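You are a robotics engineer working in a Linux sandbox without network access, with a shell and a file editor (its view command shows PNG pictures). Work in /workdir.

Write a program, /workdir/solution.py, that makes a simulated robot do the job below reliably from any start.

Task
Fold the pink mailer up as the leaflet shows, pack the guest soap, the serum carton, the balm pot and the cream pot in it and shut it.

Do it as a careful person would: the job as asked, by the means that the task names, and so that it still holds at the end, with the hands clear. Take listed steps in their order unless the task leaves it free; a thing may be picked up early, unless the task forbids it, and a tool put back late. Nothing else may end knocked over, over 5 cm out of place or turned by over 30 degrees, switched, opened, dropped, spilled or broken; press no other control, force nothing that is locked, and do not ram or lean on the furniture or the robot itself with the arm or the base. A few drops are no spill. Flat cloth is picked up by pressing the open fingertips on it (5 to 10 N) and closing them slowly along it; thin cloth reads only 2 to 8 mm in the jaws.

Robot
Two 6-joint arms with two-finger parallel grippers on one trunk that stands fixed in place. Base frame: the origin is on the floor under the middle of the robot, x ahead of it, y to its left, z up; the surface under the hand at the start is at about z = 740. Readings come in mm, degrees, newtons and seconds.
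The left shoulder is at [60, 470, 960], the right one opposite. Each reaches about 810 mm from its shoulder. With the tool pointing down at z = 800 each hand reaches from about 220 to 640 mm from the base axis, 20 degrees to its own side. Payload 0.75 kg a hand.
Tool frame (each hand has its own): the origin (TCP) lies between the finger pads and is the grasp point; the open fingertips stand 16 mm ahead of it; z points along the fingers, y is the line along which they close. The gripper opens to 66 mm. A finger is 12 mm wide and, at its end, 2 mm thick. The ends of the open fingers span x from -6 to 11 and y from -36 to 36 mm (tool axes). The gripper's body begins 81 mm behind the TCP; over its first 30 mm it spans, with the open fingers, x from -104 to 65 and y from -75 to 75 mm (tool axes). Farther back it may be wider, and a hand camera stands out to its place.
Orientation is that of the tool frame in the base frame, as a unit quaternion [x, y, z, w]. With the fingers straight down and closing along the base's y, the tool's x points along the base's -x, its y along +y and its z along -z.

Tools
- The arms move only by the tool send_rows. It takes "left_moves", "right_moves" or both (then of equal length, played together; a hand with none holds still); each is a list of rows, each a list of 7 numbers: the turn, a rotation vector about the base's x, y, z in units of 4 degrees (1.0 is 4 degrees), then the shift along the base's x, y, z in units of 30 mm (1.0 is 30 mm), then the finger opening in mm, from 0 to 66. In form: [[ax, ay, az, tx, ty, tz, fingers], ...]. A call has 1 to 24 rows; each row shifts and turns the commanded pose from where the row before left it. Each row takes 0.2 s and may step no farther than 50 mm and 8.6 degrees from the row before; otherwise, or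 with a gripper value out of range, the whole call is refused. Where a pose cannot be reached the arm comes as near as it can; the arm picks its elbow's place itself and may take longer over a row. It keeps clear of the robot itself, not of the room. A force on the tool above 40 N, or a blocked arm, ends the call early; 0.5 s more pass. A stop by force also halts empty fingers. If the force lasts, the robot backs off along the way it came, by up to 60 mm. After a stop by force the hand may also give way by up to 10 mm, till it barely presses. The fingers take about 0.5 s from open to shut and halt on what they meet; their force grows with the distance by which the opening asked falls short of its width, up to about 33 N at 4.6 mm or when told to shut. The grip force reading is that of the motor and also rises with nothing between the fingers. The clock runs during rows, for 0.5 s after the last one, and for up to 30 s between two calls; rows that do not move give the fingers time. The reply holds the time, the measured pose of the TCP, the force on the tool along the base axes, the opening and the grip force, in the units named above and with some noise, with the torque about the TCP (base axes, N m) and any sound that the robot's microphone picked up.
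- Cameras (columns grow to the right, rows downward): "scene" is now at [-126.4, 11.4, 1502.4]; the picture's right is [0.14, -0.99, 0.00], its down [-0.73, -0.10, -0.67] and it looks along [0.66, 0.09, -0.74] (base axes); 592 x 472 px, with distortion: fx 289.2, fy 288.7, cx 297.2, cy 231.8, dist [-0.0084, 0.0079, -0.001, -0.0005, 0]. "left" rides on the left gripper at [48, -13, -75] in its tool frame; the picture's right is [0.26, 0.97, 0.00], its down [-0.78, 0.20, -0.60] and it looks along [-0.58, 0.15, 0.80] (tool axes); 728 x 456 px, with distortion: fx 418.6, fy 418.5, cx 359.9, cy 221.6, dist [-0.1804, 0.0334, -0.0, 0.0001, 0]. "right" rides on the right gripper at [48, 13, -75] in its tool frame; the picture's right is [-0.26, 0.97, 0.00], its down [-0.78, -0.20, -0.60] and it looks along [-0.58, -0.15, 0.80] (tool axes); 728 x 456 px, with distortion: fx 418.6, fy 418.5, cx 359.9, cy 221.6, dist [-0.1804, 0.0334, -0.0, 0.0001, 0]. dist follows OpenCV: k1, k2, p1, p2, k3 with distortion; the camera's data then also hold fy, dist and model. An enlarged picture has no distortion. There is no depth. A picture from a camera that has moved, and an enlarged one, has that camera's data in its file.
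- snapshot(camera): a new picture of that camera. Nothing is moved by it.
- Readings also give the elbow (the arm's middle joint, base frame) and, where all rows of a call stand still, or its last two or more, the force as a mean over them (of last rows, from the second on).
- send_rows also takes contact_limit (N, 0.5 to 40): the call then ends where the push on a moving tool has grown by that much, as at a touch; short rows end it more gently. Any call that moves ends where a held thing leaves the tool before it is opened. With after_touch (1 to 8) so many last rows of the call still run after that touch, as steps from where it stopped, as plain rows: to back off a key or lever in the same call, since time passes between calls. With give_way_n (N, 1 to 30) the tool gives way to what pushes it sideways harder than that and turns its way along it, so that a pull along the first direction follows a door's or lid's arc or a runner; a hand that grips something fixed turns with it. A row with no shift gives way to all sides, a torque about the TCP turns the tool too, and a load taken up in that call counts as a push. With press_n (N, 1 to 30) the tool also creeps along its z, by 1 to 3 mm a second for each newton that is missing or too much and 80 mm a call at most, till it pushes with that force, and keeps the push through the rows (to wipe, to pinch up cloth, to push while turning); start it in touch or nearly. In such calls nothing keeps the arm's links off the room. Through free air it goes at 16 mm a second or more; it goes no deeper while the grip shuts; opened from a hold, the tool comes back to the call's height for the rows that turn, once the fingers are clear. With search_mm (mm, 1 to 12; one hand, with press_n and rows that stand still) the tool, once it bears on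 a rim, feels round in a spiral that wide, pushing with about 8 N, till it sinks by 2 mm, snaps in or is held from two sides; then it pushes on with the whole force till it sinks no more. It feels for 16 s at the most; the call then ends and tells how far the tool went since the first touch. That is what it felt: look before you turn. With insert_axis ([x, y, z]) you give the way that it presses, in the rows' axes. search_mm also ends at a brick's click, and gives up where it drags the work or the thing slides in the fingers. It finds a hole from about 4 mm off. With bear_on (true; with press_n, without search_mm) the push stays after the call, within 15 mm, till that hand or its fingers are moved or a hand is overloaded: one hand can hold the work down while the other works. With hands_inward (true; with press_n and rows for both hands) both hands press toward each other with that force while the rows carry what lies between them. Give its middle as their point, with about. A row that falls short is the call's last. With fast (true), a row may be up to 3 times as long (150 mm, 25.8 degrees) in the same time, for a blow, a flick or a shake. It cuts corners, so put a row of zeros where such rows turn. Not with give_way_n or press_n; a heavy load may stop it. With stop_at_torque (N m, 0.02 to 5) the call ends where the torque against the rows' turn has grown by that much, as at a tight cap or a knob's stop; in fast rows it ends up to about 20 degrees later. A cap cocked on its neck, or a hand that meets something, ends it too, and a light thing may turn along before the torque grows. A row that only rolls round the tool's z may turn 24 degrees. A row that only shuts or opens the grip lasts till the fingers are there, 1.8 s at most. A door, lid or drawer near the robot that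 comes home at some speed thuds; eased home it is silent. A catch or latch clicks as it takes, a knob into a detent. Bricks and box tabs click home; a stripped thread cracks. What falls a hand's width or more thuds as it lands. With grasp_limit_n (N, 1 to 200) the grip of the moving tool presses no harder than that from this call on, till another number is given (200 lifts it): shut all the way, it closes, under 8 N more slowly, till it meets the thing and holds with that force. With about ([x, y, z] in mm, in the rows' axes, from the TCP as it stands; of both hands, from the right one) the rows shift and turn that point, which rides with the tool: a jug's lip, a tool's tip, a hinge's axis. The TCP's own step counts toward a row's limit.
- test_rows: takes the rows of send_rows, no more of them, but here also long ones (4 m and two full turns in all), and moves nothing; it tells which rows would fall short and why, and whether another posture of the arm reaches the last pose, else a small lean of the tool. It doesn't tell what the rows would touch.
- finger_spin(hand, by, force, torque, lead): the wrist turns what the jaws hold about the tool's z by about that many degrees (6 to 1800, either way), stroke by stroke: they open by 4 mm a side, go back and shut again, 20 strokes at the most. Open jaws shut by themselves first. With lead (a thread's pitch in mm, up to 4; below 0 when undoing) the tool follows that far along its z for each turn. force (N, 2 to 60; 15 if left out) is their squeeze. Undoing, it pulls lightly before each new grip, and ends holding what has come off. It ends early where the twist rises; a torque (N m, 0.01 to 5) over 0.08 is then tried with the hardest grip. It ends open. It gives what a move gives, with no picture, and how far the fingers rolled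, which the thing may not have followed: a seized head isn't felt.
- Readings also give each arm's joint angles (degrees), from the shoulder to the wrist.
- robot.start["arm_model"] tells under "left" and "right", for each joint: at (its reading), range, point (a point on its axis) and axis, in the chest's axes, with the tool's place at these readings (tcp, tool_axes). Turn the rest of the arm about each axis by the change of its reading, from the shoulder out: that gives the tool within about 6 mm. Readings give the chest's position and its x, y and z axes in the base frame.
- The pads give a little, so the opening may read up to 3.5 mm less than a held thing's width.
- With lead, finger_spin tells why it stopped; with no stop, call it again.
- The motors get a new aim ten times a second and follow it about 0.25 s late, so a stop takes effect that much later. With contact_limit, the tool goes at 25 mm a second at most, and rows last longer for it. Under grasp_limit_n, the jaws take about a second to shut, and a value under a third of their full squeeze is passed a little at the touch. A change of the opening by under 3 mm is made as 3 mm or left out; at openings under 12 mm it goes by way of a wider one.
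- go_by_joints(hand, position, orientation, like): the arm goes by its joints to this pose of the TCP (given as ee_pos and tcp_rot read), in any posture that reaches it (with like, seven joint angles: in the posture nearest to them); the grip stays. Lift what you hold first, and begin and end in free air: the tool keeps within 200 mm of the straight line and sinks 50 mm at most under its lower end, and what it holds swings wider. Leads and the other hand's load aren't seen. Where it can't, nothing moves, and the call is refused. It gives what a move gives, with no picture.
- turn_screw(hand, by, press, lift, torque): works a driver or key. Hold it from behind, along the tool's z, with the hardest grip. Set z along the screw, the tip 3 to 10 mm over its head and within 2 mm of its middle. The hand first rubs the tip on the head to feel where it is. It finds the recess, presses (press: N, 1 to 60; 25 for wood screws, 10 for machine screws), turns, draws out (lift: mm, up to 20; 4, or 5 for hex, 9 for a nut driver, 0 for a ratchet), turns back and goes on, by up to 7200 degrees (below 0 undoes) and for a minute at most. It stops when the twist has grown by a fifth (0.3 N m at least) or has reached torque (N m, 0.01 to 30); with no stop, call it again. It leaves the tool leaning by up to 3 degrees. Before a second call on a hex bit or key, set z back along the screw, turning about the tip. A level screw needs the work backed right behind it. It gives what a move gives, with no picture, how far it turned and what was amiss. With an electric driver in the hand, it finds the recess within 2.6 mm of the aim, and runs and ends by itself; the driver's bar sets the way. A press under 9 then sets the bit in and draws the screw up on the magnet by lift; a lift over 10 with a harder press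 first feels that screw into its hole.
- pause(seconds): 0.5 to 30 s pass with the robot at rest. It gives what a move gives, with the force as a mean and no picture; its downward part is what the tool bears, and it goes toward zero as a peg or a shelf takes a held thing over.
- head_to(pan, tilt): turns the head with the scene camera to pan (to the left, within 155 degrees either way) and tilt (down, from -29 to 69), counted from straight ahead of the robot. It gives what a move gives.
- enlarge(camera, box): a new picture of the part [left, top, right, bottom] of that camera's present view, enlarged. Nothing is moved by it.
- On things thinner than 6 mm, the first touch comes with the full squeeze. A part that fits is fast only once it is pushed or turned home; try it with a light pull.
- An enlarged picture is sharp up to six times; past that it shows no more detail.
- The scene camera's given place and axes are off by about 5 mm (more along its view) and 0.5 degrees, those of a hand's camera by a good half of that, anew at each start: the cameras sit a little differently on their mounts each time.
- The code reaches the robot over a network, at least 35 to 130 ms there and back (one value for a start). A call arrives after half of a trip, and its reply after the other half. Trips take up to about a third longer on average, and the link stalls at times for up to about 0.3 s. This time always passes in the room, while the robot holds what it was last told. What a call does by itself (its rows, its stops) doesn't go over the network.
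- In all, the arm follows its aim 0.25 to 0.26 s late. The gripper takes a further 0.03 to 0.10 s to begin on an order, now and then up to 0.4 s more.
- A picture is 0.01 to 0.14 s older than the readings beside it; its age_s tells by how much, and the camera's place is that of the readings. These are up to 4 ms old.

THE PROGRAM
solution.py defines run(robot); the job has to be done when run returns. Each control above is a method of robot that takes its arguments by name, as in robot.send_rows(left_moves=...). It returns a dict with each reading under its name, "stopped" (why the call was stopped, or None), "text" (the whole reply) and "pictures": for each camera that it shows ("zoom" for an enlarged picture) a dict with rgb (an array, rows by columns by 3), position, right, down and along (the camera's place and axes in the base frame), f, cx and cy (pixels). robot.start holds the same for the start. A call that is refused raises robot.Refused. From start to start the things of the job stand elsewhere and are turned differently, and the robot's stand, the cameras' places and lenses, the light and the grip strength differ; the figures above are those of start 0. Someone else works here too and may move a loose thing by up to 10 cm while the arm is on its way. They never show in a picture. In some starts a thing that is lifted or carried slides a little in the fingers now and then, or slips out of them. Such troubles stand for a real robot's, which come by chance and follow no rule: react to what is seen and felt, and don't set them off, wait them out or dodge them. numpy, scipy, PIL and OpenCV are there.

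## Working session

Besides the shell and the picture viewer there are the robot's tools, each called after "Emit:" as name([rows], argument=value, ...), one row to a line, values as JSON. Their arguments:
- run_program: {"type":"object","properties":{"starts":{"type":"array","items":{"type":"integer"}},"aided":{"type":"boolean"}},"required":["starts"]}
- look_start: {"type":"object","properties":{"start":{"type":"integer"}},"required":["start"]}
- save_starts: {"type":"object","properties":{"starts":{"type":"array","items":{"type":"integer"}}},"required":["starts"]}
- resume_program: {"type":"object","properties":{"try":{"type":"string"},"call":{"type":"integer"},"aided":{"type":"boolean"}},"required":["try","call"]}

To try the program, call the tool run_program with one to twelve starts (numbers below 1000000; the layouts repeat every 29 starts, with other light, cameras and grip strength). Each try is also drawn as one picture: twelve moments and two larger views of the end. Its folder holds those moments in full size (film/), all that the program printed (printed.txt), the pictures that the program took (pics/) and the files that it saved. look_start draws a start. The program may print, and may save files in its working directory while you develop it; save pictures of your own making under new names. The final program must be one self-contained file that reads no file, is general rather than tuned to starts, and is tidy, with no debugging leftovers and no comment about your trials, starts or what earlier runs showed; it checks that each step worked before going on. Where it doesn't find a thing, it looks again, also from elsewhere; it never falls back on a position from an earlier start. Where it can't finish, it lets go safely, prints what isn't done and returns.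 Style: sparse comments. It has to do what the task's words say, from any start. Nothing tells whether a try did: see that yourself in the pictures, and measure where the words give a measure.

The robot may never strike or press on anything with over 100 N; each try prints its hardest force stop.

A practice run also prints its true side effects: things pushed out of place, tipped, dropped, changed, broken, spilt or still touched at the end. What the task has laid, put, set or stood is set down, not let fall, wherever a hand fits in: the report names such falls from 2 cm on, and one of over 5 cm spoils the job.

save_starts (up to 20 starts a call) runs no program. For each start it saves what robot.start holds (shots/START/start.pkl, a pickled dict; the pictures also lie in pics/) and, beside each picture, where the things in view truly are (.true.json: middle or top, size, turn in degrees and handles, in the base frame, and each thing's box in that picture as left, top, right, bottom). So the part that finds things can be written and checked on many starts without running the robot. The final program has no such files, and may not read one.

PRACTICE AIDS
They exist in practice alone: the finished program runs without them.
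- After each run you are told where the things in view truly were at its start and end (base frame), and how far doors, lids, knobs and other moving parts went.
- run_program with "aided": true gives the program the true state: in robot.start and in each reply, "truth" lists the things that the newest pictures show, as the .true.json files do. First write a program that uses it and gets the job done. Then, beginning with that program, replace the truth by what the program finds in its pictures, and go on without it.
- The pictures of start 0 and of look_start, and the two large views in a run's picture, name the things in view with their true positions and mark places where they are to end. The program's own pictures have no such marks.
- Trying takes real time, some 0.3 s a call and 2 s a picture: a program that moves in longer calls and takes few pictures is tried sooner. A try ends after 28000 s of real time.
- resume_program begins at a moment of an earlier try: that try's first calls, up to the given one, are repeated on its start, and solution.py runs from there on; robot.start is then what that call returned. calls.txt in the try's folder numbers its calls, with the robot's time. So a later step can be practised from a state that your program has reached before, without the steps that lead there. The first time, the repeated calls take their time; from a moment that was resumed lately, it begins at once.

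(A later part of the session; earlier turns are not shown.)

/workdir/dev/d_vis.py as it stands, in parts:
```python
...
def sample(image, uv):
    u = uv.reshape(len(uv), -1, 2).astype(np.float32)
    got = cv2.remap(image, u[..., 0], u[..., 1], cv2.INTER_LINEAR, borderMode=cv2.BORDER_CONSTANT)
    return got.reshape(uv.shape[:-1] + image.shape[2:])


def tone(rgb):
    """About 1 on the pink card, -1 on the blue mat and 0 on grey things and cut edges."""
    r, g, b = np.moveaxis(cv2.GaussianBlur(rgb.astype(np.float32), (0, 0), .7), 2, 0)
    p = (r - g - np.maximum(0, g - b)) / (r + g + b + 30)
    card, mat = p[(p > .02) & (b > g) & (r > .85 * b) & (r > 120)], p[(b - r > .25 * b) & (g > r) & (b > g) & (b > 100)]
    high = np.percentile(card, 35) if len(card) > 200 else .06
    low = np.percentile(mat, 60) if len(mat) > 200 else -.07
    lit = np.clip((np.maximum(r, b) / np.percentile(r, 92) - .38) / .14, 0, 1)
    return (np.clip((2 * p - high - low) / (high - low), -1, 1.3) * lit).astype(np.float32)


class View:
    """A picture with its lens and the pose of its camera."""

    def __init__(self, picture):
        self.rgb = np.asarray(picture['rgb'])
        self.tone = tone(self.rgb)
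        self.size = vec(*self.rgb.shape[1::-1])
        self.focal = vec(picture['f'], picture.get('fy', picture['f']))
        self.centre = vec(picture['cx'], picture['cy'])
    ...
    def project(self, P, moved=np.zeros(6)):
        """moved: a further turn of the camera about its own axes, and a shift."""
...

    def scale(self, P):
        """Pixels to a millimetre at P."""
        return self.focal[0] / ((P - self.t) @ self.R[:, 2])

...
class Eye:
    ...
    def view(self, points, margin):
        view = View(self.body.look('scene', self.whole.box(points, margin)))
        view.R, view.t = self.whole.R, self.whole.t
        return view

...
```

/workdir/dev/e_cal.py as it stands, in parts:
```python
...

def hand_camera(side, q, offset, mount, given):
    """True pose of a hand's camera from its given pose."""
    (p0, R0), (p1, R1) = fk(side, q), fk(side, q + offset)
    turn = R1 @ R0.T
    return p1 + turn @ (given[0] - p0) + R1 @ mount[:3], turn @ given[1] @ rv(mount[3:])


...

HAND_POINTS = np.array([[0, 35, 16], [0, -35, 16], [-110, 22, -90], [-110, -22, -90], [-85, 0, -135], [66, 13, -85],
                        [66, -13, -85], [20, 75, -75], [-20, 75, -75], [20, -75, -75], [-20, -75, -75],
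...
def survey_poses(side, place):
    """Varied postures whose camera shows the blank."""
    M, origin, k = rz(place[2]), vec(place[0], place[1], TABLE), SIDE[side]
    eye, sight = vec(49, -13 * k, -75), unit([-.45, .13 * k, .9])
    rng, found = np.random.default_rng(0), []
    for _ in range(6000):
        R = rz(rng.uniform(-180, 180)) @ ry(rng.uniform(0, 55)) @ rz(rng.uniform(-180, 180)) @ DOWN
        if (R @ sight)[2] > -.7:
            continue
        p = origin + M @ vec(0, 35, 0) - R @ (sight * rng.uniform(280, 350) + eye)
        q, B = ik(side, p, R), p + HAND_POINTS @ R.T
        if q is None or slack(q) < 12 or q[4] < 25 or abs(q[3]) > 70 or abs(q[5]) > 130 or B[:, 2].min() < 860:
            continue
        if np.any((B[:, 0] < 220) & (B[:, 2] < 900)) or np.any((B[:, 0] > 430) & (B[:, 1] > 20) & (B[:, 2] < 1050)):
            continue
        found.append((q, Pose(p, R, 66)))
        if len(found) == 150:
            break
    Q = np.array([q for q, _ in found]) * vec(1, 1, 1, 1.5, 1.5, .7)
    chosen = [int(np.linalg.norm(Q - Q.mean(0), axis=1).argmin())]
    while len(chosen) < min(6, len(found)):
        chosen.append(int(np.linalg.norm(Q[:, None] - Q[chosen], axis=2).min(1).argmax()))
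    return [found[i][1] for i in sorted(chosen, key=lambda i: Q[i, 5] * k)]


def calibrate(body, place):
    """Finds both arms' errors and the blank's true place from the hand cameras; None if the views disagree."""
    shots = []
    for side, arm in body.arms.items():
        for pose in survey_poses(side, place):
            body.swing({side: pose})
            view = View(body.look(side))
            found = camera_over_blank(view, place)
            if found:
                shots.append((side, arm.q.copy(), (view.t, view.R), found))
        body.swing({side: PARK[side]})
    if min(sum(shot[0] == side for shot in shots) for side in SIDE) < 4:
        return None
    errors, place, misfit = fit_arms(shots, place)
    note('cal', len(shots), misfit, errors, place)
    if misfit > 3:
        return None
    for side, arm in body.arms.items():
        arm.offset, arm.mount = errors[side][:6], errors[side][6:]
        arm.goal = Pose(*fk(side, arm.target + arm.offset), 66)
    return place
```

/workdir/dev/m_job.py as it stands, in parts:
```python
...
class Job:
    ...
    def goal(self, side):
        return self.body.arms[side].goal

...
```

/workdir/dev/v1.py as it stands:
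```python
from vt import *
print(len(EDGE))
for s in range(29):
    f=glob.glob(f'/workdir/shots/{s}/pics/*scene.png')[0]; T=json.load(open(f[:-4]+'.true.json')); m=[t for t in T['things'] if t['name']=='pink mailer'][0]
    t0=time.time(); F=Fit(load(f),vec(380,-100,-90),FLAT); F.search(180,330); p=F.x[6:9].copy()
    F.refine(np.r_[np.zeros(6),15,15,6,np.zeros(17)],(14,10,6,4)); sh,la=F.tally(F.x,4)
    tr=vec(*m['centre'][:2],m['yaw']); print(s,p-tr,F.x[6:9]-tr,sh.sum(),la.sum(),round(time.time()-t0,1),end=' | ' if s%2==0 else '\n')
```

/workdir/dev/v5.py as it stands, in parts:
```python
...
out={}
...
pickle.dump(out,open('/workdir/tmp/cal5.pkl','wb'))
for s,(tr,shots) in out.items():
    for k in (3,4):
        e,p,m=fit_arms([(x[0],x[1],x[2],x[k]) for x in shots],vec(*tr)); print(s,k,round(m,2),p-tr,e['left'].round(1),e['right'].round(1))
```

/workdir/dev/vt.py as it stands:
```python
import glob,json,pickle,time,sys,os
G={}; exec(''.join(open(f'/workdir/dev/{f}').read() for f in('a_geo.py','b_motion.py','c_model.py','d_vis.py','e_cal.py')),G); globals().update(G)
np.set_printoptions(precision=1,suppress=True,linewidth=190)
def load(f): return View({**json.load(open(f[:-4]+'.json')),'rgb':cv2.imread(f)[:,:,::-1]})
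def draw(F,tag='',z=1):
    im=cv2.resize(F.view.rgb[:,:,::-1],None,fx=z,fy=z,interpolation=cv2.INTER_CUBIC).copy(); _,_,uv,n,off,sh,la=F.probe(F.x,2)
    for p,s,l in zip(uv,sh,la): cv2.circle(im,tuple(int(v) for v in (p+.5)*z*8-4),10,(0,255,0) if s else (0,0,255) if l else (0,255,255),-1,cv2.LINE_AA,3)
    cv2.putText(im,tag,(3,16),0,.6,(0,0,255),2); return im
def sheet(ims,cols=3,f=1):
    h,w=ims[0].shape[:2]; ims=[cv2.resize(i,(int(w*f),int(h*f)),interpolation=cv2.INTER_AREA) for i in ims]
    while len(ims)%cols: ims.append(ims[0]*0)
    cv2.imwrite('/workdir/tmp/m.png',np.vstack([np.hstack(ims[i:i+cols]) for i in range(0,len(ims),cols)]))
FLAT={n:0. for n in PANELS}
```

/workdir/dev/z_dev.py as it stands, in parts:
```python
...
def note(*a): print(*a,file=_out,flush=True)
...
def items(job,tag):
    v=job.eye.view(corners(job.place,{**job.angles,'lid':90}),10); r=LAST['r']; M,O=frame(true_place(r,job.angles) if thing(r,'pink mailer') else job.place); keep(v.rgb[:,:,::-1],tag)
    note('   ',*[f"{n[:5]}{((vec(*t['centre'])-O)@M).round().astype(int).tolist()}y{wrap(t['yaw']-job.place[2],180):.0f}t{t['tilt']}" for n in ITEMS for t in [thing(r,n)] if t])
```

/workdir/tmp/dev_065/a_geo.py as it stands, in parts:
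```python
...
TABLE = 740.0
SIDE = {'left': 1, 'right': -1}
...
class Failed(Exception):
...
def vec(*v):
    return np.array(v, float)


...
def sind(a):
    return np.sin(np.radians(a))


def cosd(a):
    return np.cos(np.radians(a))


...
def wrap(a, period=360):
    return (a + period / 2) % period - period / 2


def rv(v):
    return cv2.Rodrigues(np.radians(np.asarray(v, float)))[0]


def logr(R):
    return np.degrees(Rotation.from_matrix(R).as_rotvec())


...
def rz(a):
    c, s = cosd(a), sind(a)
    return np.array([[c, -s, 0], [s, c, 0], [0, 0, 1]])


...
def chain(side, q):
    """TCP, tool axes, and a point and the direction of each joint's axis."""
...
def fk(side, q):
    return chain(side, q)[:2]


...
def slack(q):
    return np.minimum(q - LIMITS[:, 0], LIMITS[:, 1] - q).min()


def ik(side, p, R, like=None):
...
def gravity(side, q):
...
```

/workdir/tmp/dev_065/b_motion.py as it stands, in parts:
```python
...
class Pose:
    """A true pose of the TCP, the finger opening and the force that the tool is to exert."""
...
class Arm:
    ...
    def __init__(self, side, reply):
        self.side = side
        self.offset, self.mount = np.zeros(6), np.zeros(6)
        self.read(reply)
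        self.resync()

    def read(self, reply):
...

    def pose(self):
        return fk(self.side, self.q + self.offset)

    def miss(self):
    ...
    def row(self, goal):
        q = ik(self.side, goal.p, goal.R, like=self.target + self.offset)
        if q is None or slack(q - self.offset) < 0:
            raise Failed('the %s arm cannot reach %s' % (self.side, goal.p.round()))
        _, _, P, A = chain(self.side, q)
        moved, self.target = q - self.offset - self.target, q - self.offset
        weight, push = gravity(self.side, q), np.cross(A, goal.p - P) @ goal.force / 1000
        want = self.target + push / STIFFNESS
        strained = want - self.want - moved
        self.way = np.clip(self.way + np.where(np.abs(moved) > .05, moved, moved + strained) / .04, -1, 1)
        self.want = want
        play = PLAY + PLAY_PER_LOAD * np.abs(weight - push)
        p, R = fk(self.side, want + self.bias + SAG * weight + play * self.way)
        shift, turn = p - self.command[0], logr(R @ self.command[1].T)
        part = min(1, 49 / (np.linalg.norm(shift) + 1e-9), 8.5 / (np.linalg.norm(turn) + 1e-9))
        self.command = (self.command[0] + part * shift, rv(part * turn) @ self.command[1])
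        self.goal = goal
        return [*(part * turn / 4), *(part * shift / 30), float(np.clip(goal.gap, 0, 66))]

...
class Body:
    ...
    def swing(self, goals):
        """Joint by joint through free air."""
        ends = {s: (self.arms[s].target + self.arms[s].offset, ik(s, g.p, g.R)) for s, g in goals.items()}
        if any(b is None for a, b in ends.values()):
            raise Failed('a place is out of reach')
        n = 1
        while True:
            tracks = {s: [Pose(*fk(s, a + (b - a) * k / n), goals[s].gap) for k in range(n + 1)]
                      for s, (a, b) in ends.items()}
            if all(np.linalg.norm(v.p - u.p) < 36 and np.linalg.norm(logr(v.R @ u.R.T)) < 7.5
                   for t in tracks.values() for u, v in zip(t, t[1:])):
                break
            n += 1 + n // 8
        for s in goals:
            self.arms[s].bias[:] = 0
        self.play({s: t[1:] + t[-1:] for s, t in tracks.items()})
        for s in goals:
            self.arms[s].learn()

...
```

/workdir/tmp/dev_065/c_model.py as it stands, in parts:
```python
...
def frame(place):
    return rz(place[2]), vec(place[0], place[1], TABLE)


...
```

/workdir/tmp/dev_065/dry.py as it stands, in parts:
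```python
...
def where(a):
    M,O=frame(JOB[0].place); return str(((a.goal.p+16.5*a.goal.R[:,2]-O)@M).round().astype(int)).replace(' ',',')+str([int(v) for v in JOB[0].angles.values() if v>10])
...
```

View /workdir/tmp/m.png

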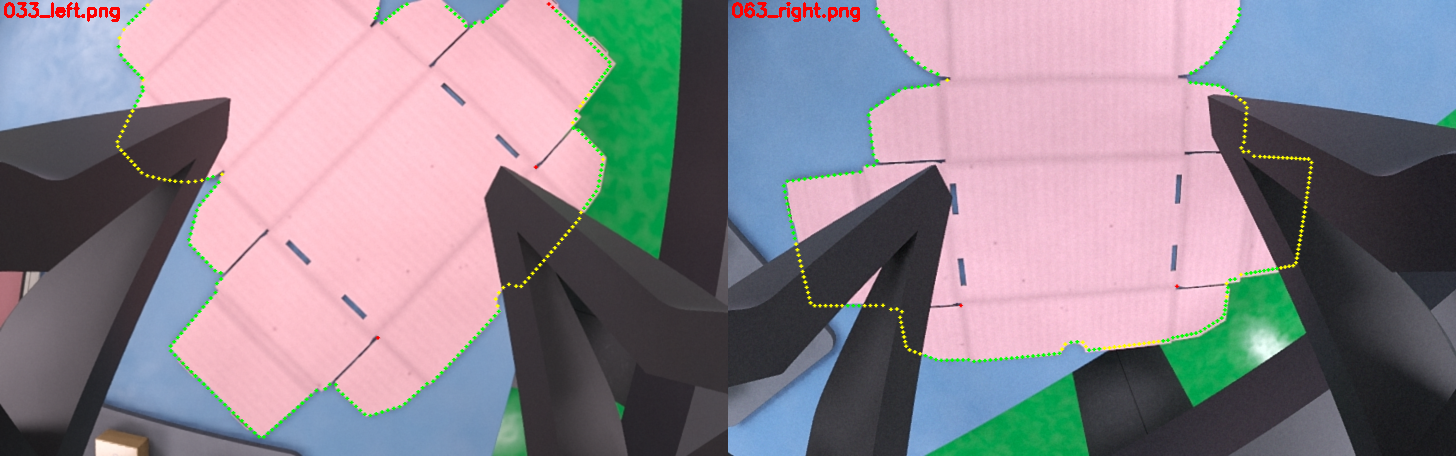

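```bash
cd /workdir/dev && python3 - <<'E'
def sub(f,*pairs):
    s=open(f).read()
    for a,b in zip(pairs[::2],pairs[1::2]):
        assert s.count(a)>=1,(f,a)
        s=s.replace(a,b)
    open(f,'w').write(s)
open('sub.py','w').write('''def sub(f,*pairs):
    s=open('/workdir/dev/'+f).read()
    for a,b in zip(pairs[::2],pairs[1::2]):
        assert s.count(a)>=1,(f,a)
        s=s.replace(a,b)
    open('/workdir/dev/'+f,'w').write(s)
def between(f,a,b,new):
    s=open('/workdir/dev/'+f).read(); i=s.index(a); j=s.index(b,i) if b else len(s)
    open('/workdir/dev/'+f,'w').write(s[:i]+new+s[j:])
''')
from sub import *
between('d_vis.py','def tone(rgb):','class View:','''def tone(rgb):
    """About 1 on the pink card, -1 on the blue mat and 0 on cut edges and on grey, dark, green or yellow things."""
    r, g, b = np.moveaxis(cv2.GaussianBlur(rgb.astype(np.float32), (0, 0), .7), 2, 0)
    p, yellow = (r - g) / (r + g + b + 30), (g - b) / (r + g + b + 30)
    card, mat = p[(p > .02) & (b > g) & (r > .85 * b) & (r > 120)], p[(b - r > .25 * b) & (g > r) & (b > g) & (b > 100)]
    high = np.percentile(card, 35) if len(card) > 200 else .06
    low = np.percentile(mat, 60) if len(mat) > 200 else -.07
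    sure = np.clip((np.maximum(r, b) / np.percentile(r, 92) - .38) / .14, 0, 1) * np.clip(2 - yellow / .02, 0, 1)
    return (np.clip((2 * p - high - low) / (high - low), -1, 1.3) * sure).astype(np.float32)


''')
sub('b_motion.py',"self.offset, self.mount = np.zeros(6), np.zeros(6)","self.offset, self.base, self.mount = np.zeros(6), np.zeros(3), np.zeros(6)",
"""    def pose(self):
        return fk(self.side, self.q + self.offset)
""","""    def pose(self, q=None):
        p, R = fk(self.side, (self.q if q is None else q) + self.offset)
        return p + self.base, R

    def joints(self, goal, like=None):
        q = ik(self.side, goal.p - self.base, goal.R, like)
        if q is None or slack(q - self.offset) < 0:
            raise Failed('the %s arm cannot reach %s' % (self.side, goal.p.round()))
        return q - self.offset
""",
"""        q = ik(self.side, goal.p, goal.R, like=self.target + self.offset)
        if q is None or slack(q - self.offset) < 0:
            raise Failed('the %s arm cannot reach %s' % (self.side, goal.p.round()))
        _, _, P, A = chain(self.side, q)
        moved, self.target = q - self.offset - self.target, q - self.offset
        weight, push = gravity(self.side, q), np.cross(A, goal.p - P) @ goal.force / 1000
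""","""        q = self.joints(goal, self.target + self.offset)
        p, _, P, A = chain(self.side, q + self.offset)
        moved, self.target = q - self.target, q
        weight, push = gravity(self.side, q + self.offset), np.cross(A, p - P) @ goal.force / 1000
""",
"""        ends = {s: (self.arms[s].target + self.arms[s].offset, ik(s, g.p, g.R)) for s, g in goals.items()}
        if any(b is None for a, b in ends.values()):
            raise Failed('a place is out of reach')
""","""        ends = {s: (self.arms[s].target, self.arms[s].joints(g)) for s, g in goals.items()}
""","Pose(*fk(s, a + (b - a) * k / n), goals[s].gap)","Pose(*self.arms[s].pose(a + (b - a) * k / n), goals[s].gap)")
between('e_cal.py','def hand_camera','HAND_POINTS =','''def hand_camera(side, q, given, offset, base, mount):
    """True pose of a hand's camera from its given pose."""
    (p0, R0), (p1, R1) = fk(side, q), fk(side, q + offset)
    turn = R1 @ R0.T
    return p1 + base + turn @ (given[0] - p0) + R1 @ mount[:3], turn @ given[1] @ rv(mount[3:])


def fit_arms(shots, guess):
    """Both arms' joint offsets, base shifts and camera mounts, and the blank's place, from views of the blank."""
    spread = np.tile(vec(1.5, .3, .4, 3, 1.5, 3, 4, 4, 1.2, 3, 3, 3, .3, .3, .3), 2)
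    floor = np.diag(vec(.06, .06, .06, .35, .35, .35) ** 2)
    weights = [np.linalg.cholesky(np.linalg.inv(.25 * np.linalg.inv(shot[3][2]) + floor)).T for shot in shots]

    def errors(x):
        return {side: np.split(part, (6, 9)) for side, part in zip(SIDE, (x[:15], x[15:30]))}

    def misfit(x):
        (M, origin), out = frame(x[30:]), [x[:30] / spread]
        for (side, q, given, (t, R, _)), weight in zip(shots, weights):
            tc, Rc = hand_camera(side, q, given, *errors(x)[side])
            out.append(weight @ np.r_[logr(R.T @ M.T @ Rc), (tc - origin) @ M - t])
        return np.concatenate(out)

    x = np.r_[np.zeros(30), guess]
    for loss in ('soft_l1', 'cauchy'):
        x = least_squares(misfit, x, loss=loss, f_scale=2.5).x
    return errors(x), x[30:], np.sqrt(np.mean(misfit(x)[30:].reshape(-1, 6) ** 2, 1))


''')
between('e_cal.py',"    if min(sum(shot[0]",None,'''    if len({shot[0] for shot in shots}) < 2:
        return None
    errors, place, misfit = fit_arms(shots, place)
    note('cal', misfit, *[np.concatenate(e) for e in errors.values()])
    if any(sum(shot[0] == side and m < 2.5 for shot, m in zip(shots, misfit)) < 5 for side in SIDE):
        return None
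    for side, arm in body.arms.items():
        arm.offset, arm.base, arm.mount = errors[side]
        arm.goal = Pose(*arm.pose(arm.target), 66)
    return place
''')
sub('e_cal.py',"min(6, len(found))","min(7, len(found))")
E
python3 - <<'E'
import sys; sys.path.insert(0,'/workdir/dev')
s=open('/workdir/dev/v5.py').read()
s=s[:s.index('for s,(tr,shots) in out.items():')]+'''for s,(tr,shots) in out.items():
    e,p,m=fit_arms([x[:4] for x in shots],vec(*tr)); print(s,m.round(1),p-tr,*[np.concatenate(v)[6:12].round(1) for v in e.values()])
'''
open('/workdir/dev/v5.py','w').write(s)
E
cd /workdir/dev; python3 v5.py | sed 's/  */ /g'; python3 v1.py | awk '{print}' | sed 's/  */ /g' | cut -c1-200 | head -20
```

```text
0 bias [ 0.2 0.13 0.05 0.04 0.1 0.1 -0.03 0.23 -0.11 -0.05 0.08 0.11] rms 0.44 lack [2, 1, 1, 1, 1, 1, 0, 0, 0, 2, 1, 0]
1 bias [0.23 0.11 0.07 0.05 0.16 0.13 0.09 0.16 0.4 0.42 0.36 0.25] rms 0.42 lack [3, 1, 1, 2, 2, 2, 0, 2, 1, 2, 2, 2]
10 bias [ 0.21 0.14 -0.01 0.13 0.12 0.34 -0.01 0.33 0.03 -0.07 0.12 0.19] rms 0.47 lack [1, 1, 1, 1, 1, 0, 0, 0, 0, 0, 1, 0]
13 bias [ 0.4 0.21 0.19 0.33 0.3 0.34 -0.03 0.18 0.03 -0.08 0.09 0.07] rms 0.44 lack [3, 2, 0, 1, 2, 0, 1, 1, 0, 0, 1, 1]
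26 bias [ 0.24 0.07 0.05 0.15 0.2 0.22 -0.03 -0.01 0.26 0.05 0.26 0.28] rms 0.48 lack [3, 1, 1, 2, 2, 3, 0, 3, 1, 1, 2, 2]
0 [0.6 0.5 0.6 0.6 0.9 1.2 1.1 0.9 0.9 0.8 0.5 0.7] [ 3.22 0.64 -0.3 ] [-0.1 1.5 -0.2 -1.3 -1.5 0.7] [ 0.1 -1.5 -0.1 -4.6 2.8 0.3]
1 [0.6 0.5 0.9 0.9 0.5 0.6 0.3 0.6 0.7 0.8 0.7 1.1] [-1.61 0.8 -0.46] [-0.6 1. 1.1 0.1 -0.1 -2.6] [ 0.6 -1. -0.2 -5.2 -0.3 3.3]
10 [0.3 1. 0.7 0.5 0.6 0.8 0.7 0.5 0.4 0.6 0.3 1. ] [-0.4 -1.05 -0. ] [-0.1 -2.3 -0. -2.1 -0.6 2. ] [ 0.1 2.3 -0.2 -4.5 2.6 3.9]
13 [1.1 1.3 1.1 0.5 1.4 1.4 0.7 0.8 0.4 0.6 0.6 1.1] [-7.08 -2.73 -0.27] [-0.1 0.5 0.1 -3. -2.8 3. ] [ 0.1 -0.5 -0.3 0.9 6.1 -0.2]
26 [0.8 0.3 0.4 0.5 0.7 0.9 1. 0.6 0.7 0.7 0.2 0.9] [-0.14 1.72 0.25] [-0.3 0.9 -0.7 -1.3 0.9 1.7] [ 0.3 -0.9 -0.4 1.4 0.8 0.9]
847
0 [5. 5. 1.] [7.3 8.8 0.7] 245 7 0.5 | 1 [12. 4. 0.] [11.4 0.1 0.2] 193 12 0.4
2 [ 6. -1. -2.] [ 7.6 -4.2 -0.3] 193 11 0.4 | 3 [-8. -9. 0.] [-7.7 -5.3 0.4] 169 15 0.4
4 [-9. 5. -1.] [-7. 3.8 0. ] 182 2 0.4 | 5 [ 4. -6. -1.] [ 2.4 -4.5 0.2] 289 8 0.4
6 [8. 8. 2.] [ 9.7 12.7 0.6] 243 10 0.4 | 7 [-13. -9. 1.] [-13.9 -6.3 -0.3] 231 4 0.4
8 [4. 9. 1.] [5.3 6.6 0.4] 167 9 0.4 | 9 [4. 3. 1.] [4.1 4. 0.5] 207 8 0.4
10 [ 12. -10. 0.] [ 8.5 -11. 1.9] 278 13 0.4 | 11 [-2. 5. -1.] [-4.2 2.5 0.5] 185 8 0.4
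12 [-1. 6. 1.] [0.9 5.3 1. ] 167 4 0.4 | 13 [-1. 3. -1.] [1.4 0.6 1.1] 157 10 0.4
14 [-11. 0. -1.] [-10.4 -1.2 -0.6] 193 4 0.4 | 15 [ 5. 6. -1.] [5.6 3.9 0. ] 199 7 0.4
16 [ 3. -1. -1.] [ 1.5 1.3 -0.2] 221 6 0.4 | 17 [19. -4. -2.] [11.8 -4.2 -0.7] 285 11 0.5
18 [ 1. 1. -1.] [-0.7 -0.6 -0.1] 297 10 0.4 | 19 [ 5. -5. -1.] [ 6.3 -7.8 0.4] 228 12 0.4
20 [21. 8. -1.] [16. 5.2 0.3] 272 15 0.4 | 21 [-11. -12. 0.] [-10.5 -9.5 -0.2] 293 5 0.5
22 [0. 3. 0.] [-0.9 5.5 -0.6] 230 5 0.4 | 23 [-7. -1. -1.] [-7.9 0.3 -0.6] 249 3 0.4
24 [ 7. -8. -1.] [ 9.1 -9.8 -0.4] 188 7 0.4 | 25 [ 4. 6. -2.] [ 4.5 5.2 -0.7] 272 10 0.4
26 [-13. 2. 0.] [-12.8 4.1 -1. ] 268 17 0.4 | 27 [-11. 0. 0.] [-9.7 0.3 -0.5] 288 7 0.4
28 [-9. 3. 1.] [-8.2 5.6 0. ] 273 10 0.4 | 
```

```bash
cd /workdir/dev && cat > v8.py <<'E'
from vt import *
ims=[]
for s in (0,1,10,26):
    D=pickle.load(open(f'/workdir/runs/066_start{s}/items.pkl','rb')); T={d['kind']:d for d in D}
    for k in ('wide','guest soap','s guest soap','cream pot'):
        ims.append(cv2.resize(np.ascontiguousarray(T[k]['pic']['rgb'][:,:,::-1]),(400,300),interpolation=cv2.INTER_AREA))
    print(s,[(d['kind'][:5],[t['centre'][:2] for t in d['truth'] if t['name']=='guest soap']) for d in D][:4])
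sheet(ims,4)
E
python3 v8.py
```

```text
0 [('wide', [[237.0, 336.0]]), ('near', [[237.0, 336.0]]), ('guest', [[237.0, 336.0]]), ('s gue', [[237.0, 336.0]])]
1 [('wide', [[330.0, 366.0]]), ('near', [[330.0, 366.0]]), ('guest', [[375.0, 331.0]]), ('s gue', [[375.0, 331.0]])]
10 [('wide', [[552.0, 170.0]]), ('near', [[552.0, 170.0]]), ('guest', [[552.0, 170.0]]), ('s gue', [[552.0, 170.0]])]
26 [('wide', [[536.0, 275.0]]), ('near', [[536.0, 275.0]]), ('guest', [[536.0, 275.0]]), ('s gue', [[536.0, 275.0]])]
```

View /workdir/tmp/m.png

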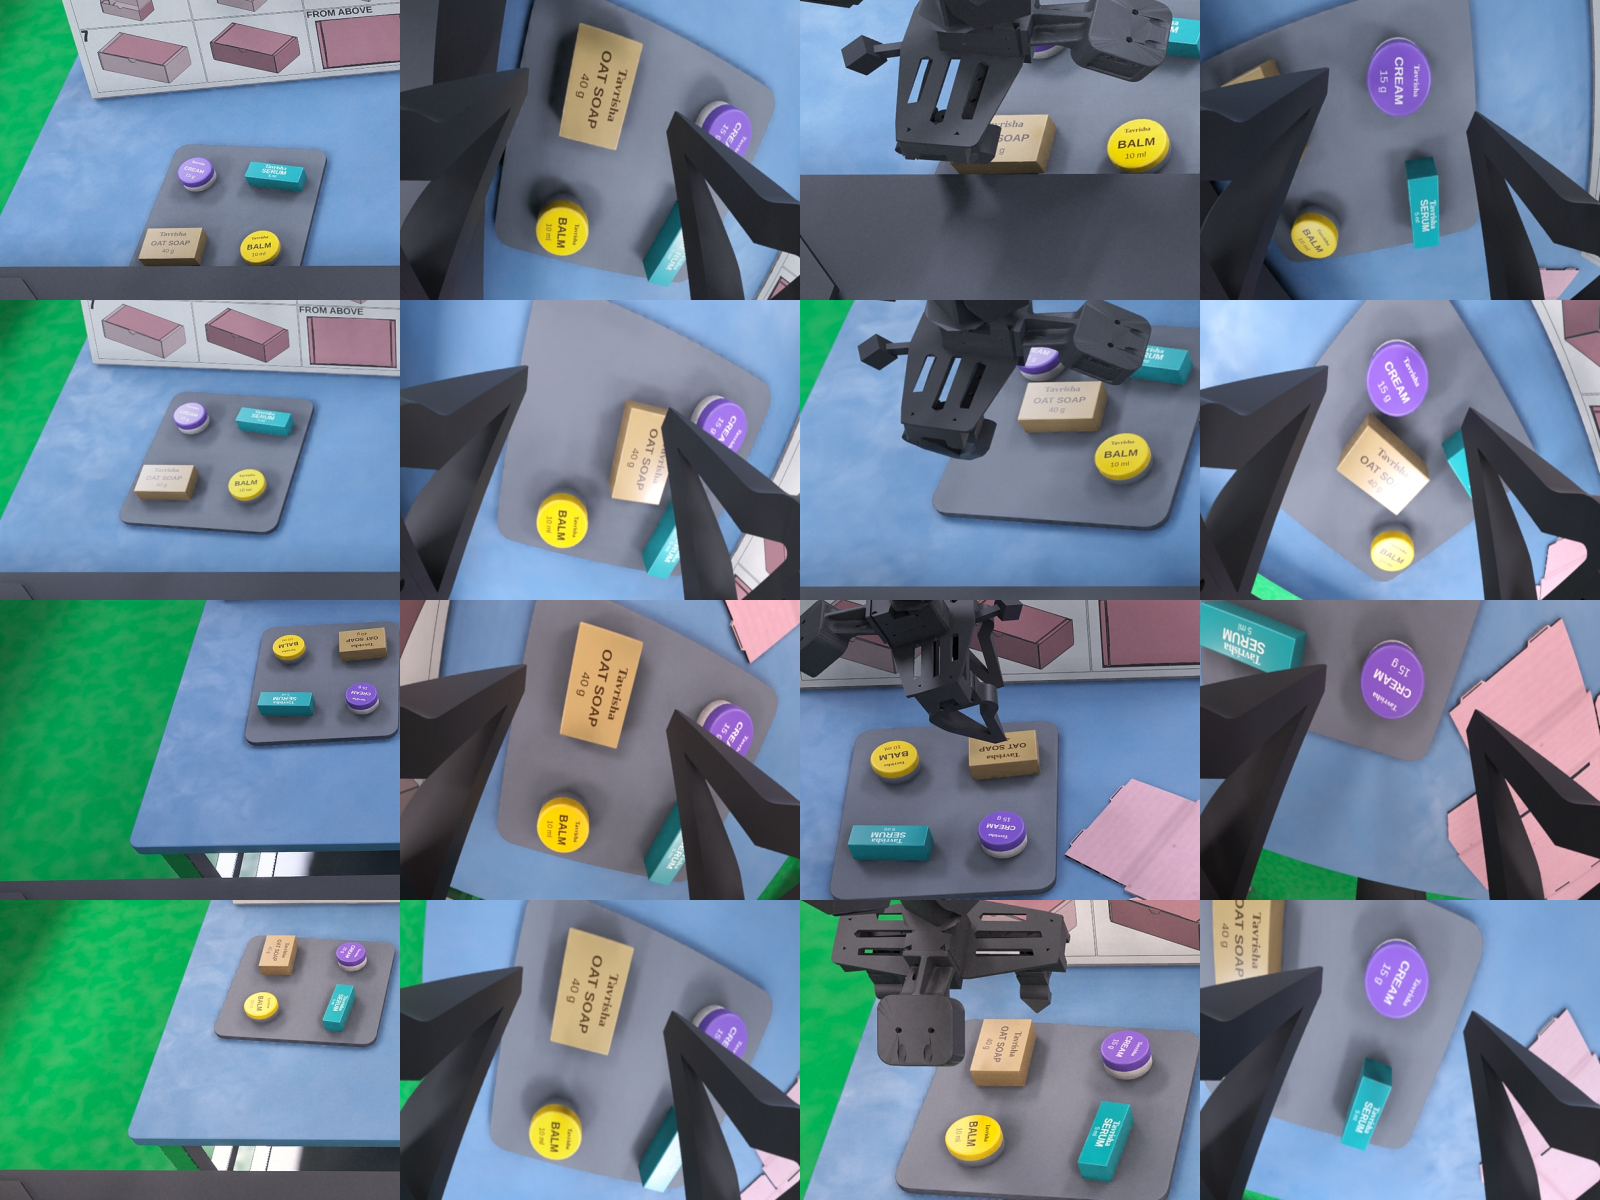

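```bash
cd /workdir/dev && cat > v9.py <<'E'
from vt import *
H={'guest soap':20,'serum carton':22,'balm pot':18,'cream pot':22}; S={n:[] for n in list(H)+['board','mat']}; data=[]
for s in range(29):
    for f in glob.glob(f'/workdir/shots/{s}/pics/*.png'):
        T={t['name']:t for t in json.load(open(f[:-4]+'.true.json'))['things']}; v=load(f); data.append((s,f,T))
        hsv=cv2.cvtColor(np.ascontiguousarray(v.rgb).astype(np.float32)/255,cv2.COLOR_RGB2HSV)
        for n in H:
            if n not in T: continue
            c=vec(*T[n]['centre']); uv=v.project(c); r=int(32*v.scale(c)); x,y=uv.astype(int); p=hsv[max(0,y-r):y+r,max(0,x-r):x+r].reshape(-1,3)
            lo,hi={'guest soap':(5,70),'serum carton':(150,200),'balm pot':(35,80),'cream pot':(238,300)}[n]; p=p[(p[:,0]>lo)&(p[:,0]<hi)&(p[:,1]>.12)&(p[:,2]>.35)]
            if len(p)>60: S[n].append([*np.percentile(p[:,0],(15,50,85)),*np.percentile(p[:,1],(15,50,85))*100,np.median(p[:,2])*100])
        m=hsv.reshape(-1,3); m=m[(m[:,0]>195)&(m[:,0]<240)&(m[:,1]>.3)&(m[:,2]>.5)]
        if len(m)>2000: S['mat'].append([*np.percentile(m[:,0],(15,50,85)),*np.percentile(m[:,1],(15,50,85))*100,np.median(m[:,2])*100])
for n,v in S.items():
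    if v: v=np.array(v); print(n,len(v),*[np.percentile(v,q,0).round().astype(int) for q in (0,50,100)])
print(sum(any(n in T for n in H) for _,f,T in data if 'left' in f),sum(any(n in T for n in H) for _,f,T in data if 'scene' in f))
E
python3 v9.py | sed 's/  */ /g'
```

```text
guest soap 53 [19 26 30 13 16 22 43] [33 35 37 21 29 34 81] [53 58 59 51 65 73 99]
serum carton 60 [177 180 182 18 25 28 37] [185 187 192 37 56 76 79] [192 193 197 70 80 87 100]
balm pot 51 [38 40 41 14 23 37 69] [48 53 56 30 51 66 94] [ 55 61 63 69 95 100 100]
cream pot 55 [240 240 252 12 14 27 42] [250 258 262 23 37 45 84] [269 271 277 35 53 57 99]
mat 87 [201 206 210 31 32 35 66] [212 213 214 36 40 44 83] [215 216 218 46 49 59 100]
29 29
```

```bash
cd /workdir/dev && python3 - <<'E'
s=open('v9.py').read()
s=s.replace("        hsv=cv2.cvtColor(np.ascontiguousarray(v.rgb).astype(np.float32)/255,cv2.COLOR_RGB2HSV)\n","""        im=np.ascontiguousarray(v.rgb).astype(np.float32)/255; hi,lo=im.max(2),im.min(2); g=im[(hi-lo<.28*hi)&(hi>.15)&(hi<.6)]; w=np.median(g/g.mean(1)[:,None],0); S.setdefault('w',[]).append(w*100)
        hsv=cv2.cvtColor(im/w.astype(np.float32),cv2.COLOR_RGB2HSV)
""").replace("p[:,1]>.12","p[:,1]>.2").replace("(238,300)","(245,300)")
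open('v9.py','w').write(s)
E
python3 v9.py | sed 's/  */ /g'
```

```text
guest soap 56 [ 5 6 8 21 22 27 53] [35 37 39 30 38 43 86] [ 45 49 51 51 69 75 108]
serum carton 60 [162 168 176 21 23 25 36] [172 177 180 31 55 73 74] [192 195 198 69 77 86 91]
balm pot 53 [36 37 38 22 30 43 72] [47 51 52 36 53 67 98] [ 50 58 67 70 95 100 113]
cream pot 39 [262 264 267 21 25 33 53] [267 271 275 28 39 44 81] [273 277 280 36 48 52 92]
mat 86 [197 199 201 30 31 34 58] [203 205 207 31 33 38 72] [208 210 215 35 70 79 86]
w 87 [ 87 94 100] [ 94 97 109] [102 99 118]
29 29
```

```bash
cd /workdir/dev && cat > f_items.py <<'E'


# ---------------------------------------------------------------- the things to pack

BOARD = TABLE + 8
# name: length, width, height, depth of its coloured part, hue
ITEMS = {'guest soap': (58, 38, 20, 20, 33), 'serum carton': (62, 22, 22, 22, 173),
         'balm pot': (40, 40, 18, 8, 55), 'cream pot': (38, 38, 22, 9, 270)}


def footprint(name, place):
    length, width = ITEMS[name][:2]
    if length > width:
        rim = vec((1, 1), (1, -1), (-1, -1), (-1, 1))
    else:
        rim = np.c_[cosd(np.arange(0, 360, 15)), sind(np.arange(0, 360, 15))]
    return place[:2] + rim * (length / 2, width / 2) @ rz(place[2])[:2, :2].T


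def likeness(rgb, hue):
    """1 on a thing's colour, 0 on glare and in the dark, -1 elsewhere."""
    rgb = cv2.GaussianBlur(rgb.astype(np.float32), (0, 0), .8) / 255
    high, low = rgb.max(2), rgb.min(2)
    grey = rgb[(high - low < .28 * high) & (high > .15) & (high < .6)]
    if len(grey) > 500:
        rgb /= np.median(grey / grey.mean(1)[:, None], 0)
    h, s, v = np.moveaxis(cv2.cvtColor(rgb, cv2.COLOR_RGB2HSV), 2, 0)
    match = np.clip((15 + 4 * (hue > 100) - np.abs(wrap(h - hue))) / 6, 0, 1) * np.clip((s - .12) / .12, 0, 1) * (v > .2)
    unsure = np.maximum(np.clip((.36 - v) / .08, 0, 1), np.clip((v - .7) / .1, 0, 1) * np.clip((.25 - s) / .1, 0, 1))
    return (match - (1 - match) * (1 - unsure)).astype(np.float32)


def find_item(view, name, floor, near=None):
    """x, y and yaw of a thing that stands at this height, and how well its outline fits; None if it isn't seen."""
    length, width, height, depth, hue = ITEMS[name]
    like = likeness(view.rgb, hue)
    sums = {k: np.pad(np.cumsum(image, 1), ((0, 0), (1, 0))) for k, image in ((1, like), (-1, np.maximum(like, 0)))}

    def inside(place, image, grown=0):
        rim = footprint(name, place)
        rim += grown * (rim - place[:2]) / np.linalg.norm(rim - place[:2], axis=1)[:, None]
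        uv = view.project(np.vstack([np.c_[rim, np.full(len(rim), floor + height - d)] for d in (0, depth)]))
        a = cv2.convexHull(uv.astype(np.float32))[:, 0]
        b, rows = np.roll(a, -1, 0), np.arange(len(like))[:, None]
        crossing = (a[:, 1] <= rows) != (b[:, 1] <= rows)
        x = a[:, 0] + (rows - a[:, 1]) * (b - a)[:, 0] / np.where(crossing, (b - a)[:, 1], 1)
        x = np.clip(x + .5, 0, like.shape[1])[crossing].astype(np.float32).reshape(-1, 2)
        if not len(x):
            return 0, 1
        ends = sample(image, np.dstack([np.sort(x, 1), np.broadcast_to(rows, crossing.shape)[crossing].reshape(-1, 2)]))
        return (ends[:, 1] - ends[:, 0]).sum(), cv2.contourArea(a)

    found = []
    count, _, stats, centres = cv2.connectedComponentsWithStats(
        cv2.morphologyEx((like > .3).astype(np.uint8), cv2.MORPH_CLOSE, np.ones((3, 3))))
    for i in 1 + np.argsort(-stats[1:, 4])[:6]:
        P = view.ground(centres[i], floor + height - depth / 3)
        if not 150 < P[0] < 720 or not -340 < P[1] < 620 or near is not None and np.linalg.norm(P[:2] - near[:2]) > 45 \
                or stats[i, 4] < .1 * length * width * view.scale(P) ** 2:
            continue
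        moves = np.vstack([np.zeros(3), np.eye(3), -np.eye(3)]) * (1, 1, 2 * (length > width))
        place = max((vec(*P[:2], a) for a in range(0, 180, 12)), key=lambda p: inside(p, sums[1])[0])
        for step in (6, 6, 6, 3, 3, 3, 3, 1.5, 1.5, 1.5, 1.5, .7, .7, .7, .7, .3, .3, .3):
            place = max(place + step * moves, key=lambda p: inside(p, sums[1])[0])
        (score, area), spill = inside(place, sums[1]), inside(place, sums[-1], 9)[0] - inside(place, sums[-1], 2)[0]
        found.append((place, (score - spill) / area))
    return max((f for f in found if f[1] > .15), key=lambda f: f[1], default=None)
E
python3 - <<'E'
from sub import *
sub('d_vis.py','''    def scale(self, P):''','''    def ground(self, uv, z):
        """The point at this height that a pixel shows."""
        K = vec((self.focal[0], 0, self.centre[0]), (0, self.focal[1], self.centre[1]), (0, 0, 1))
        ray = self.R @ np.r_[cv2.undistortPoints(vec([uv]), K, self.dist)[0, 0], 1]
        return self.t + ray * (z - self.t[2]) / ray[2]

    def scale(self, P):''')
E
sed -i "s/'e_cal.py')/'e_cal.py','f_items.py')/" vt.py
cat > v10.py <<'E'
from vt import *
for s in (0,1,10,26):
    D=pickle.load(open(f'/workdir/runs/066_start{s}/items.pkl','rb'))
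    for d in D:
        if d['kind'].startswith('s '): continue
        v=View(d['pic']); v.R,v.t=d['R'],d['t']; T={t['name']:t for t in d['truth']}; o=[]; t0=time.time()
        for n in ITEMS:
            if d['kind'] in ITEMS and n!=d['kind']: continue
            f=find_item(v,n,BOARD); o.append(None if f is None else f"{n[:4]}{(f[0][:2]-T[n]['centre'][:2]).round(1)}{wrap(f[0][2]-T[n]['yaw'],180)*(n[0] in 'gs'):.0f} q{f[1]:.2f}" if n in T else 'notruth')
        print(s if d['kind'] in('wide','near') else '',*o,end='\n' if d['kind'] in('wide','near','cream pot') else ' |')
print(time.time()-t0)
bad=0
for s in range(29):
    for f in sorted(glob.glob(f'/workdir/shots/{s}/pics/*.png')):
        T={t['name']:t for t in json.load(open(f[:-4]+'.true.json'))['things']}; v=load(f)
        for n in ITEMS:
            r=find_item(v,n,BOARD)
            if (n in T)!=(r is not None) or r is not None and (np.linalg.norm(r[0][:2]-T[n]['centre'][:2])>25 or r[1]<.4): print(s,f[-9:-4],n[:4],n in T,None if r is None else (r[0].round(),round(float(r[1]),2)),end='; ')
E
python3 v10.py | sed 's/  */ /g; s/array//g'
```

```text
0 gues[6.6 0.1]-0 q0.97 seru[ 5.5 -0.5]-0 q0.92 balm[6.2 0.6]-0 q0.96 crea[ 6. -0.9]-0 q0.66
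0 gues[ 6.3 -0.1]-0 q0.96 seru[ 5.5 -0.5]-0 q0.92 balm[5.7 0.4]-0 q0.89 crea[ 5.5 -1.3]-0 q0.67
 gues[2.1 0.4]-0 q0.98 | seru[2.5 0.1]-0 q0.88 | balm[1.8 0.4]-0 q0.88 | crea[2.4 0.4]-0 q0.81
1 gues[-0.5 -1.7]-0 q0.84 seru[-0.8 -1.3]0 q0.93 balm[-0.2 -0.5]0 q0.99 crea[-1.5 -2.2]-0 q0.26
1 gues[-0.9 -1.9]0 q0.89 seru[-1. -1.4]0 q0.91 balm[-0.4 -0.9]-0 q0.93 crea[-1.9 -2.4]-0 q0.28
 gues[-0.1 0.4]0 q0.79 | seru[ 0.7 -0.1]-0 q0.88 | balm[0.2 0.2]-0 q0.98 | crea[ 0.3 -0.5]-0 q0.87
10 gues[-4.1 -2.1]-0 q0.99 seru[-3.5 -2. ]-1 q0.93 balm[-2.7 -2.5]-0 q0.92 crea[-3.6 -1.7]-0 q0.87
10 gues[-4.1 -2.1]-0 q0.99 seru[-3.8 -2.2]0 q0.93 balm[-3.5 -2.6]-0 q0.89 crea[-3.8 -1.8]-0 q0.87
 gues[-1. -1.1]-0 q0.98 | seru[-0.6 -0.5]-0 q0.90 | balm[-0.6 -0.7]-0 q0.94 | crea[-1.4 0.2]-0 q0.86
26 gues[-0.2 -0.9]0 q0.96 seru[ 0.8 -0.1]-1 q0.99 balm[ 0.1 -0.6]-0 q1.00 crea[-0.1 -0.6]0 q0.92
26 gues[-0.9 -0.9]0 q0.97 seru[ 0.3 -0.2]0 q0.96 balm[ 0.4 -0.3]0 q0.96 crea[-0.6 -0.7]0 q0.90
 gues[0.8 0.7]0 q0.99 | seru[1. 1.4]0 q0.89 | balm[0.5 1.5]0 q0.97 | crea[1.1 0.3]0 q0.85
0.07428216934204102
0 _left gues True None; 0 _left balm True None; 0 right gues True None; 0 right balm True None; 0 right crea True None; 0 scene crea True (([337., 344., 24.]), 0.22); 1 _left gues True None; 1 _left balm True None; 1 right gues True (([280., -82., 74.]), 0.2); 1 right seru True None; 1 right crea True None; 1 scene crea True None; 2 _left gues True None; 2 _left seru True None; 2 _left balm True None; 2 _left crea True None; 2 right seru True None; 2 right balm True None; 2 right crea True None; 3 _left balm True None; 3 right gues True None; 3 right seru True None; 3 right balm True None; 3 right crea True None; 3 scene gues True None; 3 scene crea True (([402., 420., 12.]), 0.19); 4 _left gues True (([350., 374.,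 171.]), 0.31); 4 _left seru True None; 4 _left balm True None; 4 _left crea True None; 4 right gues True (([685., -25., 115.]), 0.72); 4 right seru True None; 4 right balm True None; 4 right crea True None; 4 scene balm True (([257., 369., 12.]), 0.26); 5 right gues True None; 5 right seru True None; 5 right balm True None; 5 right crea True None; 5 scene crea True (([429., 315., 0.]), 0.32); 6 _left gues True (([332., 279., 145.]), 0.37); 6 right gues True None; 6 right seru True None; 6 right crea True None; 6 scene gues True None; 6 scene crea True None; 7 _left gues True None; 7 _left seru True None; 7 _left balm True None; 7 _left crea True None; 7 right seru True None; 7 right balm True None; 7 right crea True None; 8 _left gues True (([357., 332., 58.]), 0.29); 8 _left seru True None; 8 _left balm True None; 8 _left crea True None; 8 right gues True (([653., -44., 55.]), 0.76); 8 right seru True None; 8 right balm True None; 8 right crea True None; 9 _left crea True (([344., 339., 48.]), 0.38); 9 right gues True (([707., -19., 114.]), 0.79); 9 right seru True None; 9 right balm True None; 9 right crea True None; 10 right gues True None; 10 right seru True None; 10 right balm True None; 10 right crea True None; 11 _left gues True (([332., 322., 2.]), 0.64); 11 _left seru True (([418., 414., 173.]), 0.95); 11 _left crea True (([330., 415., 12.]), 0.95); 11 right gues True None; 11 right seru True None; 11 right balm True None; 11 right crea True None; 11 scene seru True None; 11 scene crea True None; 12 _left gues True None; 12 _left balm True None; 12 _left crea True (([316., 445., 0.]), 0.28); 12 right gues True None; 12 right seru True None; 12 right balm True None; 12 right crea True None; 12 scene gues True None; 12 scene crea True None; 13 _left gues True None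; 13 _left seru True (([459., 405., 93.]), 0.3); 13 _left balm True None; 13 _left crea True None; 13 right gues True None; 13 right seru True None; 13 right balm True None; 13 right crea True None; 13 scene gues True (([ 344., -129., 96.]), 0.22); 13 scene seru True (([290., 314., 17.]), 0.29); 13 scene crea True None; 14 _left balm True (([339., 402., 0.]), 0.37); 14 right gues True None; 14 right seru True None; 14 right balm True None; 14 right crea True None; 14 scene gues True None; 15 _left balm True None; 15 right gues True None; 15 right seru True None; 15 right balm True None; 15 right crea True None; 15 scene gues True None; 15 scene crea True None; 16 _left gues True None; 16 _left crea True None; 16 right gues True None; 16 right seru True (([ 336., -292., 29.]), 0.5); 16 right balm True None; 16 right crea True None; 16 scene crea True None; 17 right gues True None; 17 right seru True None; 17 right balm True None; 17 right crea True (([458., 222., 24.]), 0.69); 17 scene gues True None; 18 _left seru True None; 18 right seru True None; 18 right balm True None; 19 right gues True None; 19 right seru True None; 19 right balm True None; 19 right crea True None; 20 _left gues True None; 20 _left balm True None; 20 right gues True None; 20 right crea True None; 20 scene gues True (([415., 316., 82.]), 0.95); 20 scene seru True (([493., 207., 79.]), 0.88); 20 scene balm True (([396., 225., 24.]), 0.76); 20 scene crea True (([513., 299., 12.]), 0.77); 21 _left seru True None; 21 right gues True None; 21 right seru True None; 21 right balm True None; 21 right crea True (([471., 215., 12.]), 0.19); 21 scene balm True (([408., 339., 48.]), 0.67); 21 scene crea True (([466., 221., 36.]), 0.38); 22 _left balm True None; 22 right gues True None; 22 right balm True None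; 22 right crea True None; 22 scene crea True None; 23 _left gues True None; 23 _left crea True None; 23 right gues True None; 23 right seru True None; 23 right balm True (([401., 299., 0.]), 0.79); 23 right crea True None; 23 scene crea True None; 24 _left gues True (([360., 285., 16.]), 0.21); 24 right gues True (([686., -62., 48.]), 0.69); 24 right seru True None; 24 right balm True None; 24 right crea True None; 24 scene crea True (([360., 393., 24.]), 0.21); 25 _left gues True (([389., 200., 185.]), 0.29); 25 _left crea True None; 25 right gues True (([403., 157., 18.]), 0.82); 25 right seru True None; 25 right balm True (([489., 179., 48.]), 0.16); 25 right crea True None; 25 scene seru True (([455., 312., 8.]), 0.32); 25 scene crea True (([370., 289., 24.]), 0.17); 26 right gues True None; 26 right balm True None; 26 right crea True None; 26 scene gues True None; 27 right gues True None; 27 right seru True None; 27 right crea True None; 27 scene gues True None; 27 scene crea True (([497., 365., 48.]), 0.15); 28 _left gues True (([541., 214., 169.]), 0.79); 28 right gues True None; 28 right seru True (([560., 23., 73.]), 0.17); 28 right balm True None; 28 right crea True None; 
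```

```bash
cd /workdir/dev && cat > v11.py <<'E'
from vt import *
ims=[]
for s in (0,1,10,26):
    D=pickle.load(open(f'/workdir/runs/066_start{s}/items.pkl','rb'))
    for d in D:
        if d['kind'] not in('near','cream pot'): continue
        v=View(d['pic']); v.R,v.t=d['R'],d['t']; T={t['name']:t for t in d['truth']}
        c=vec(*T['cream pot']['centre'][:2],768); r=int(32*v.scale(c)); x,y=v.project(c).astype(int); sl=np.s_[max(0,y-r):y+r,max(0,x-r):x+r]
        rgb=v.rgb.astype(np.float32)/255; hi,lo=rgb.max(2),rgb.min(2); g=rgb[(hi-lo<.28*hi)&(hi>.15)&(hi<.6)]; w=np.median(g/g.mean(1)[:,None],0)
        h=cv2.cvtColor(rgb/w,cv2.COLOR_RGB2HSV)[y-r//3:y+r//3,x-r//3:x+r//3].reshape(-1,3); print(s,d['kind'],(w*100).round(),np.percentile(h,(25,50,75),0).T.ravel()*np.repeat((1,100,100),3))
        ims+=[cv2.resize(np.ascontiguousarray(v.rgb[sl][:,:,::-1]),(130,130)),cv2.cvtColor(cv2.resize((127*likeness(v.rgb,270)[sl]+128).astype(np.uint8),(130,130)),cv2.COLOR_GRAY2BGR)]
sheet(ims,8)
E
python3 v11.py | sed 's/  */ /g'
```

```text
0 near [ 91. 97. 112.] [277.1 280.4 284.6 18. 22.6 25.1 79.9 82.3 83.4]
0 cream pot [ 91. 97. 112.] [272.5 273.5 275. 37.6 47.6 49. 67.1 69.5 71.2]
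1 near [ 90. 97. 113.] [ 22.6 330.5 345.1 10.2 10.8 11.4 87.4 89.5 92.1]
1 cream pot [ 95. 96. 108.] [271.1 271.9 274.3 24. 43.4 45. 88.3 89.7 91.9]
10 near [ 92. 96. 112.] [270. 270.7 272.3 30.8 46.6 47.3 69.6 71.7 72.7]
10 cream pot [100. 95. 105.] [270.9 271.5 276. 29.5 47.9 49.6 72.6 73.4 74.5]
26 near [ 98. 97. 105.] [272. 272.9 275.8 31.5 43.4 44.2 80.6 81.7 83.2]
26 cream pot [ 93. 97. 111.] [273.5 274. 277.6 23.1 42.3 44.5 84.8 85.5 86.9]
```

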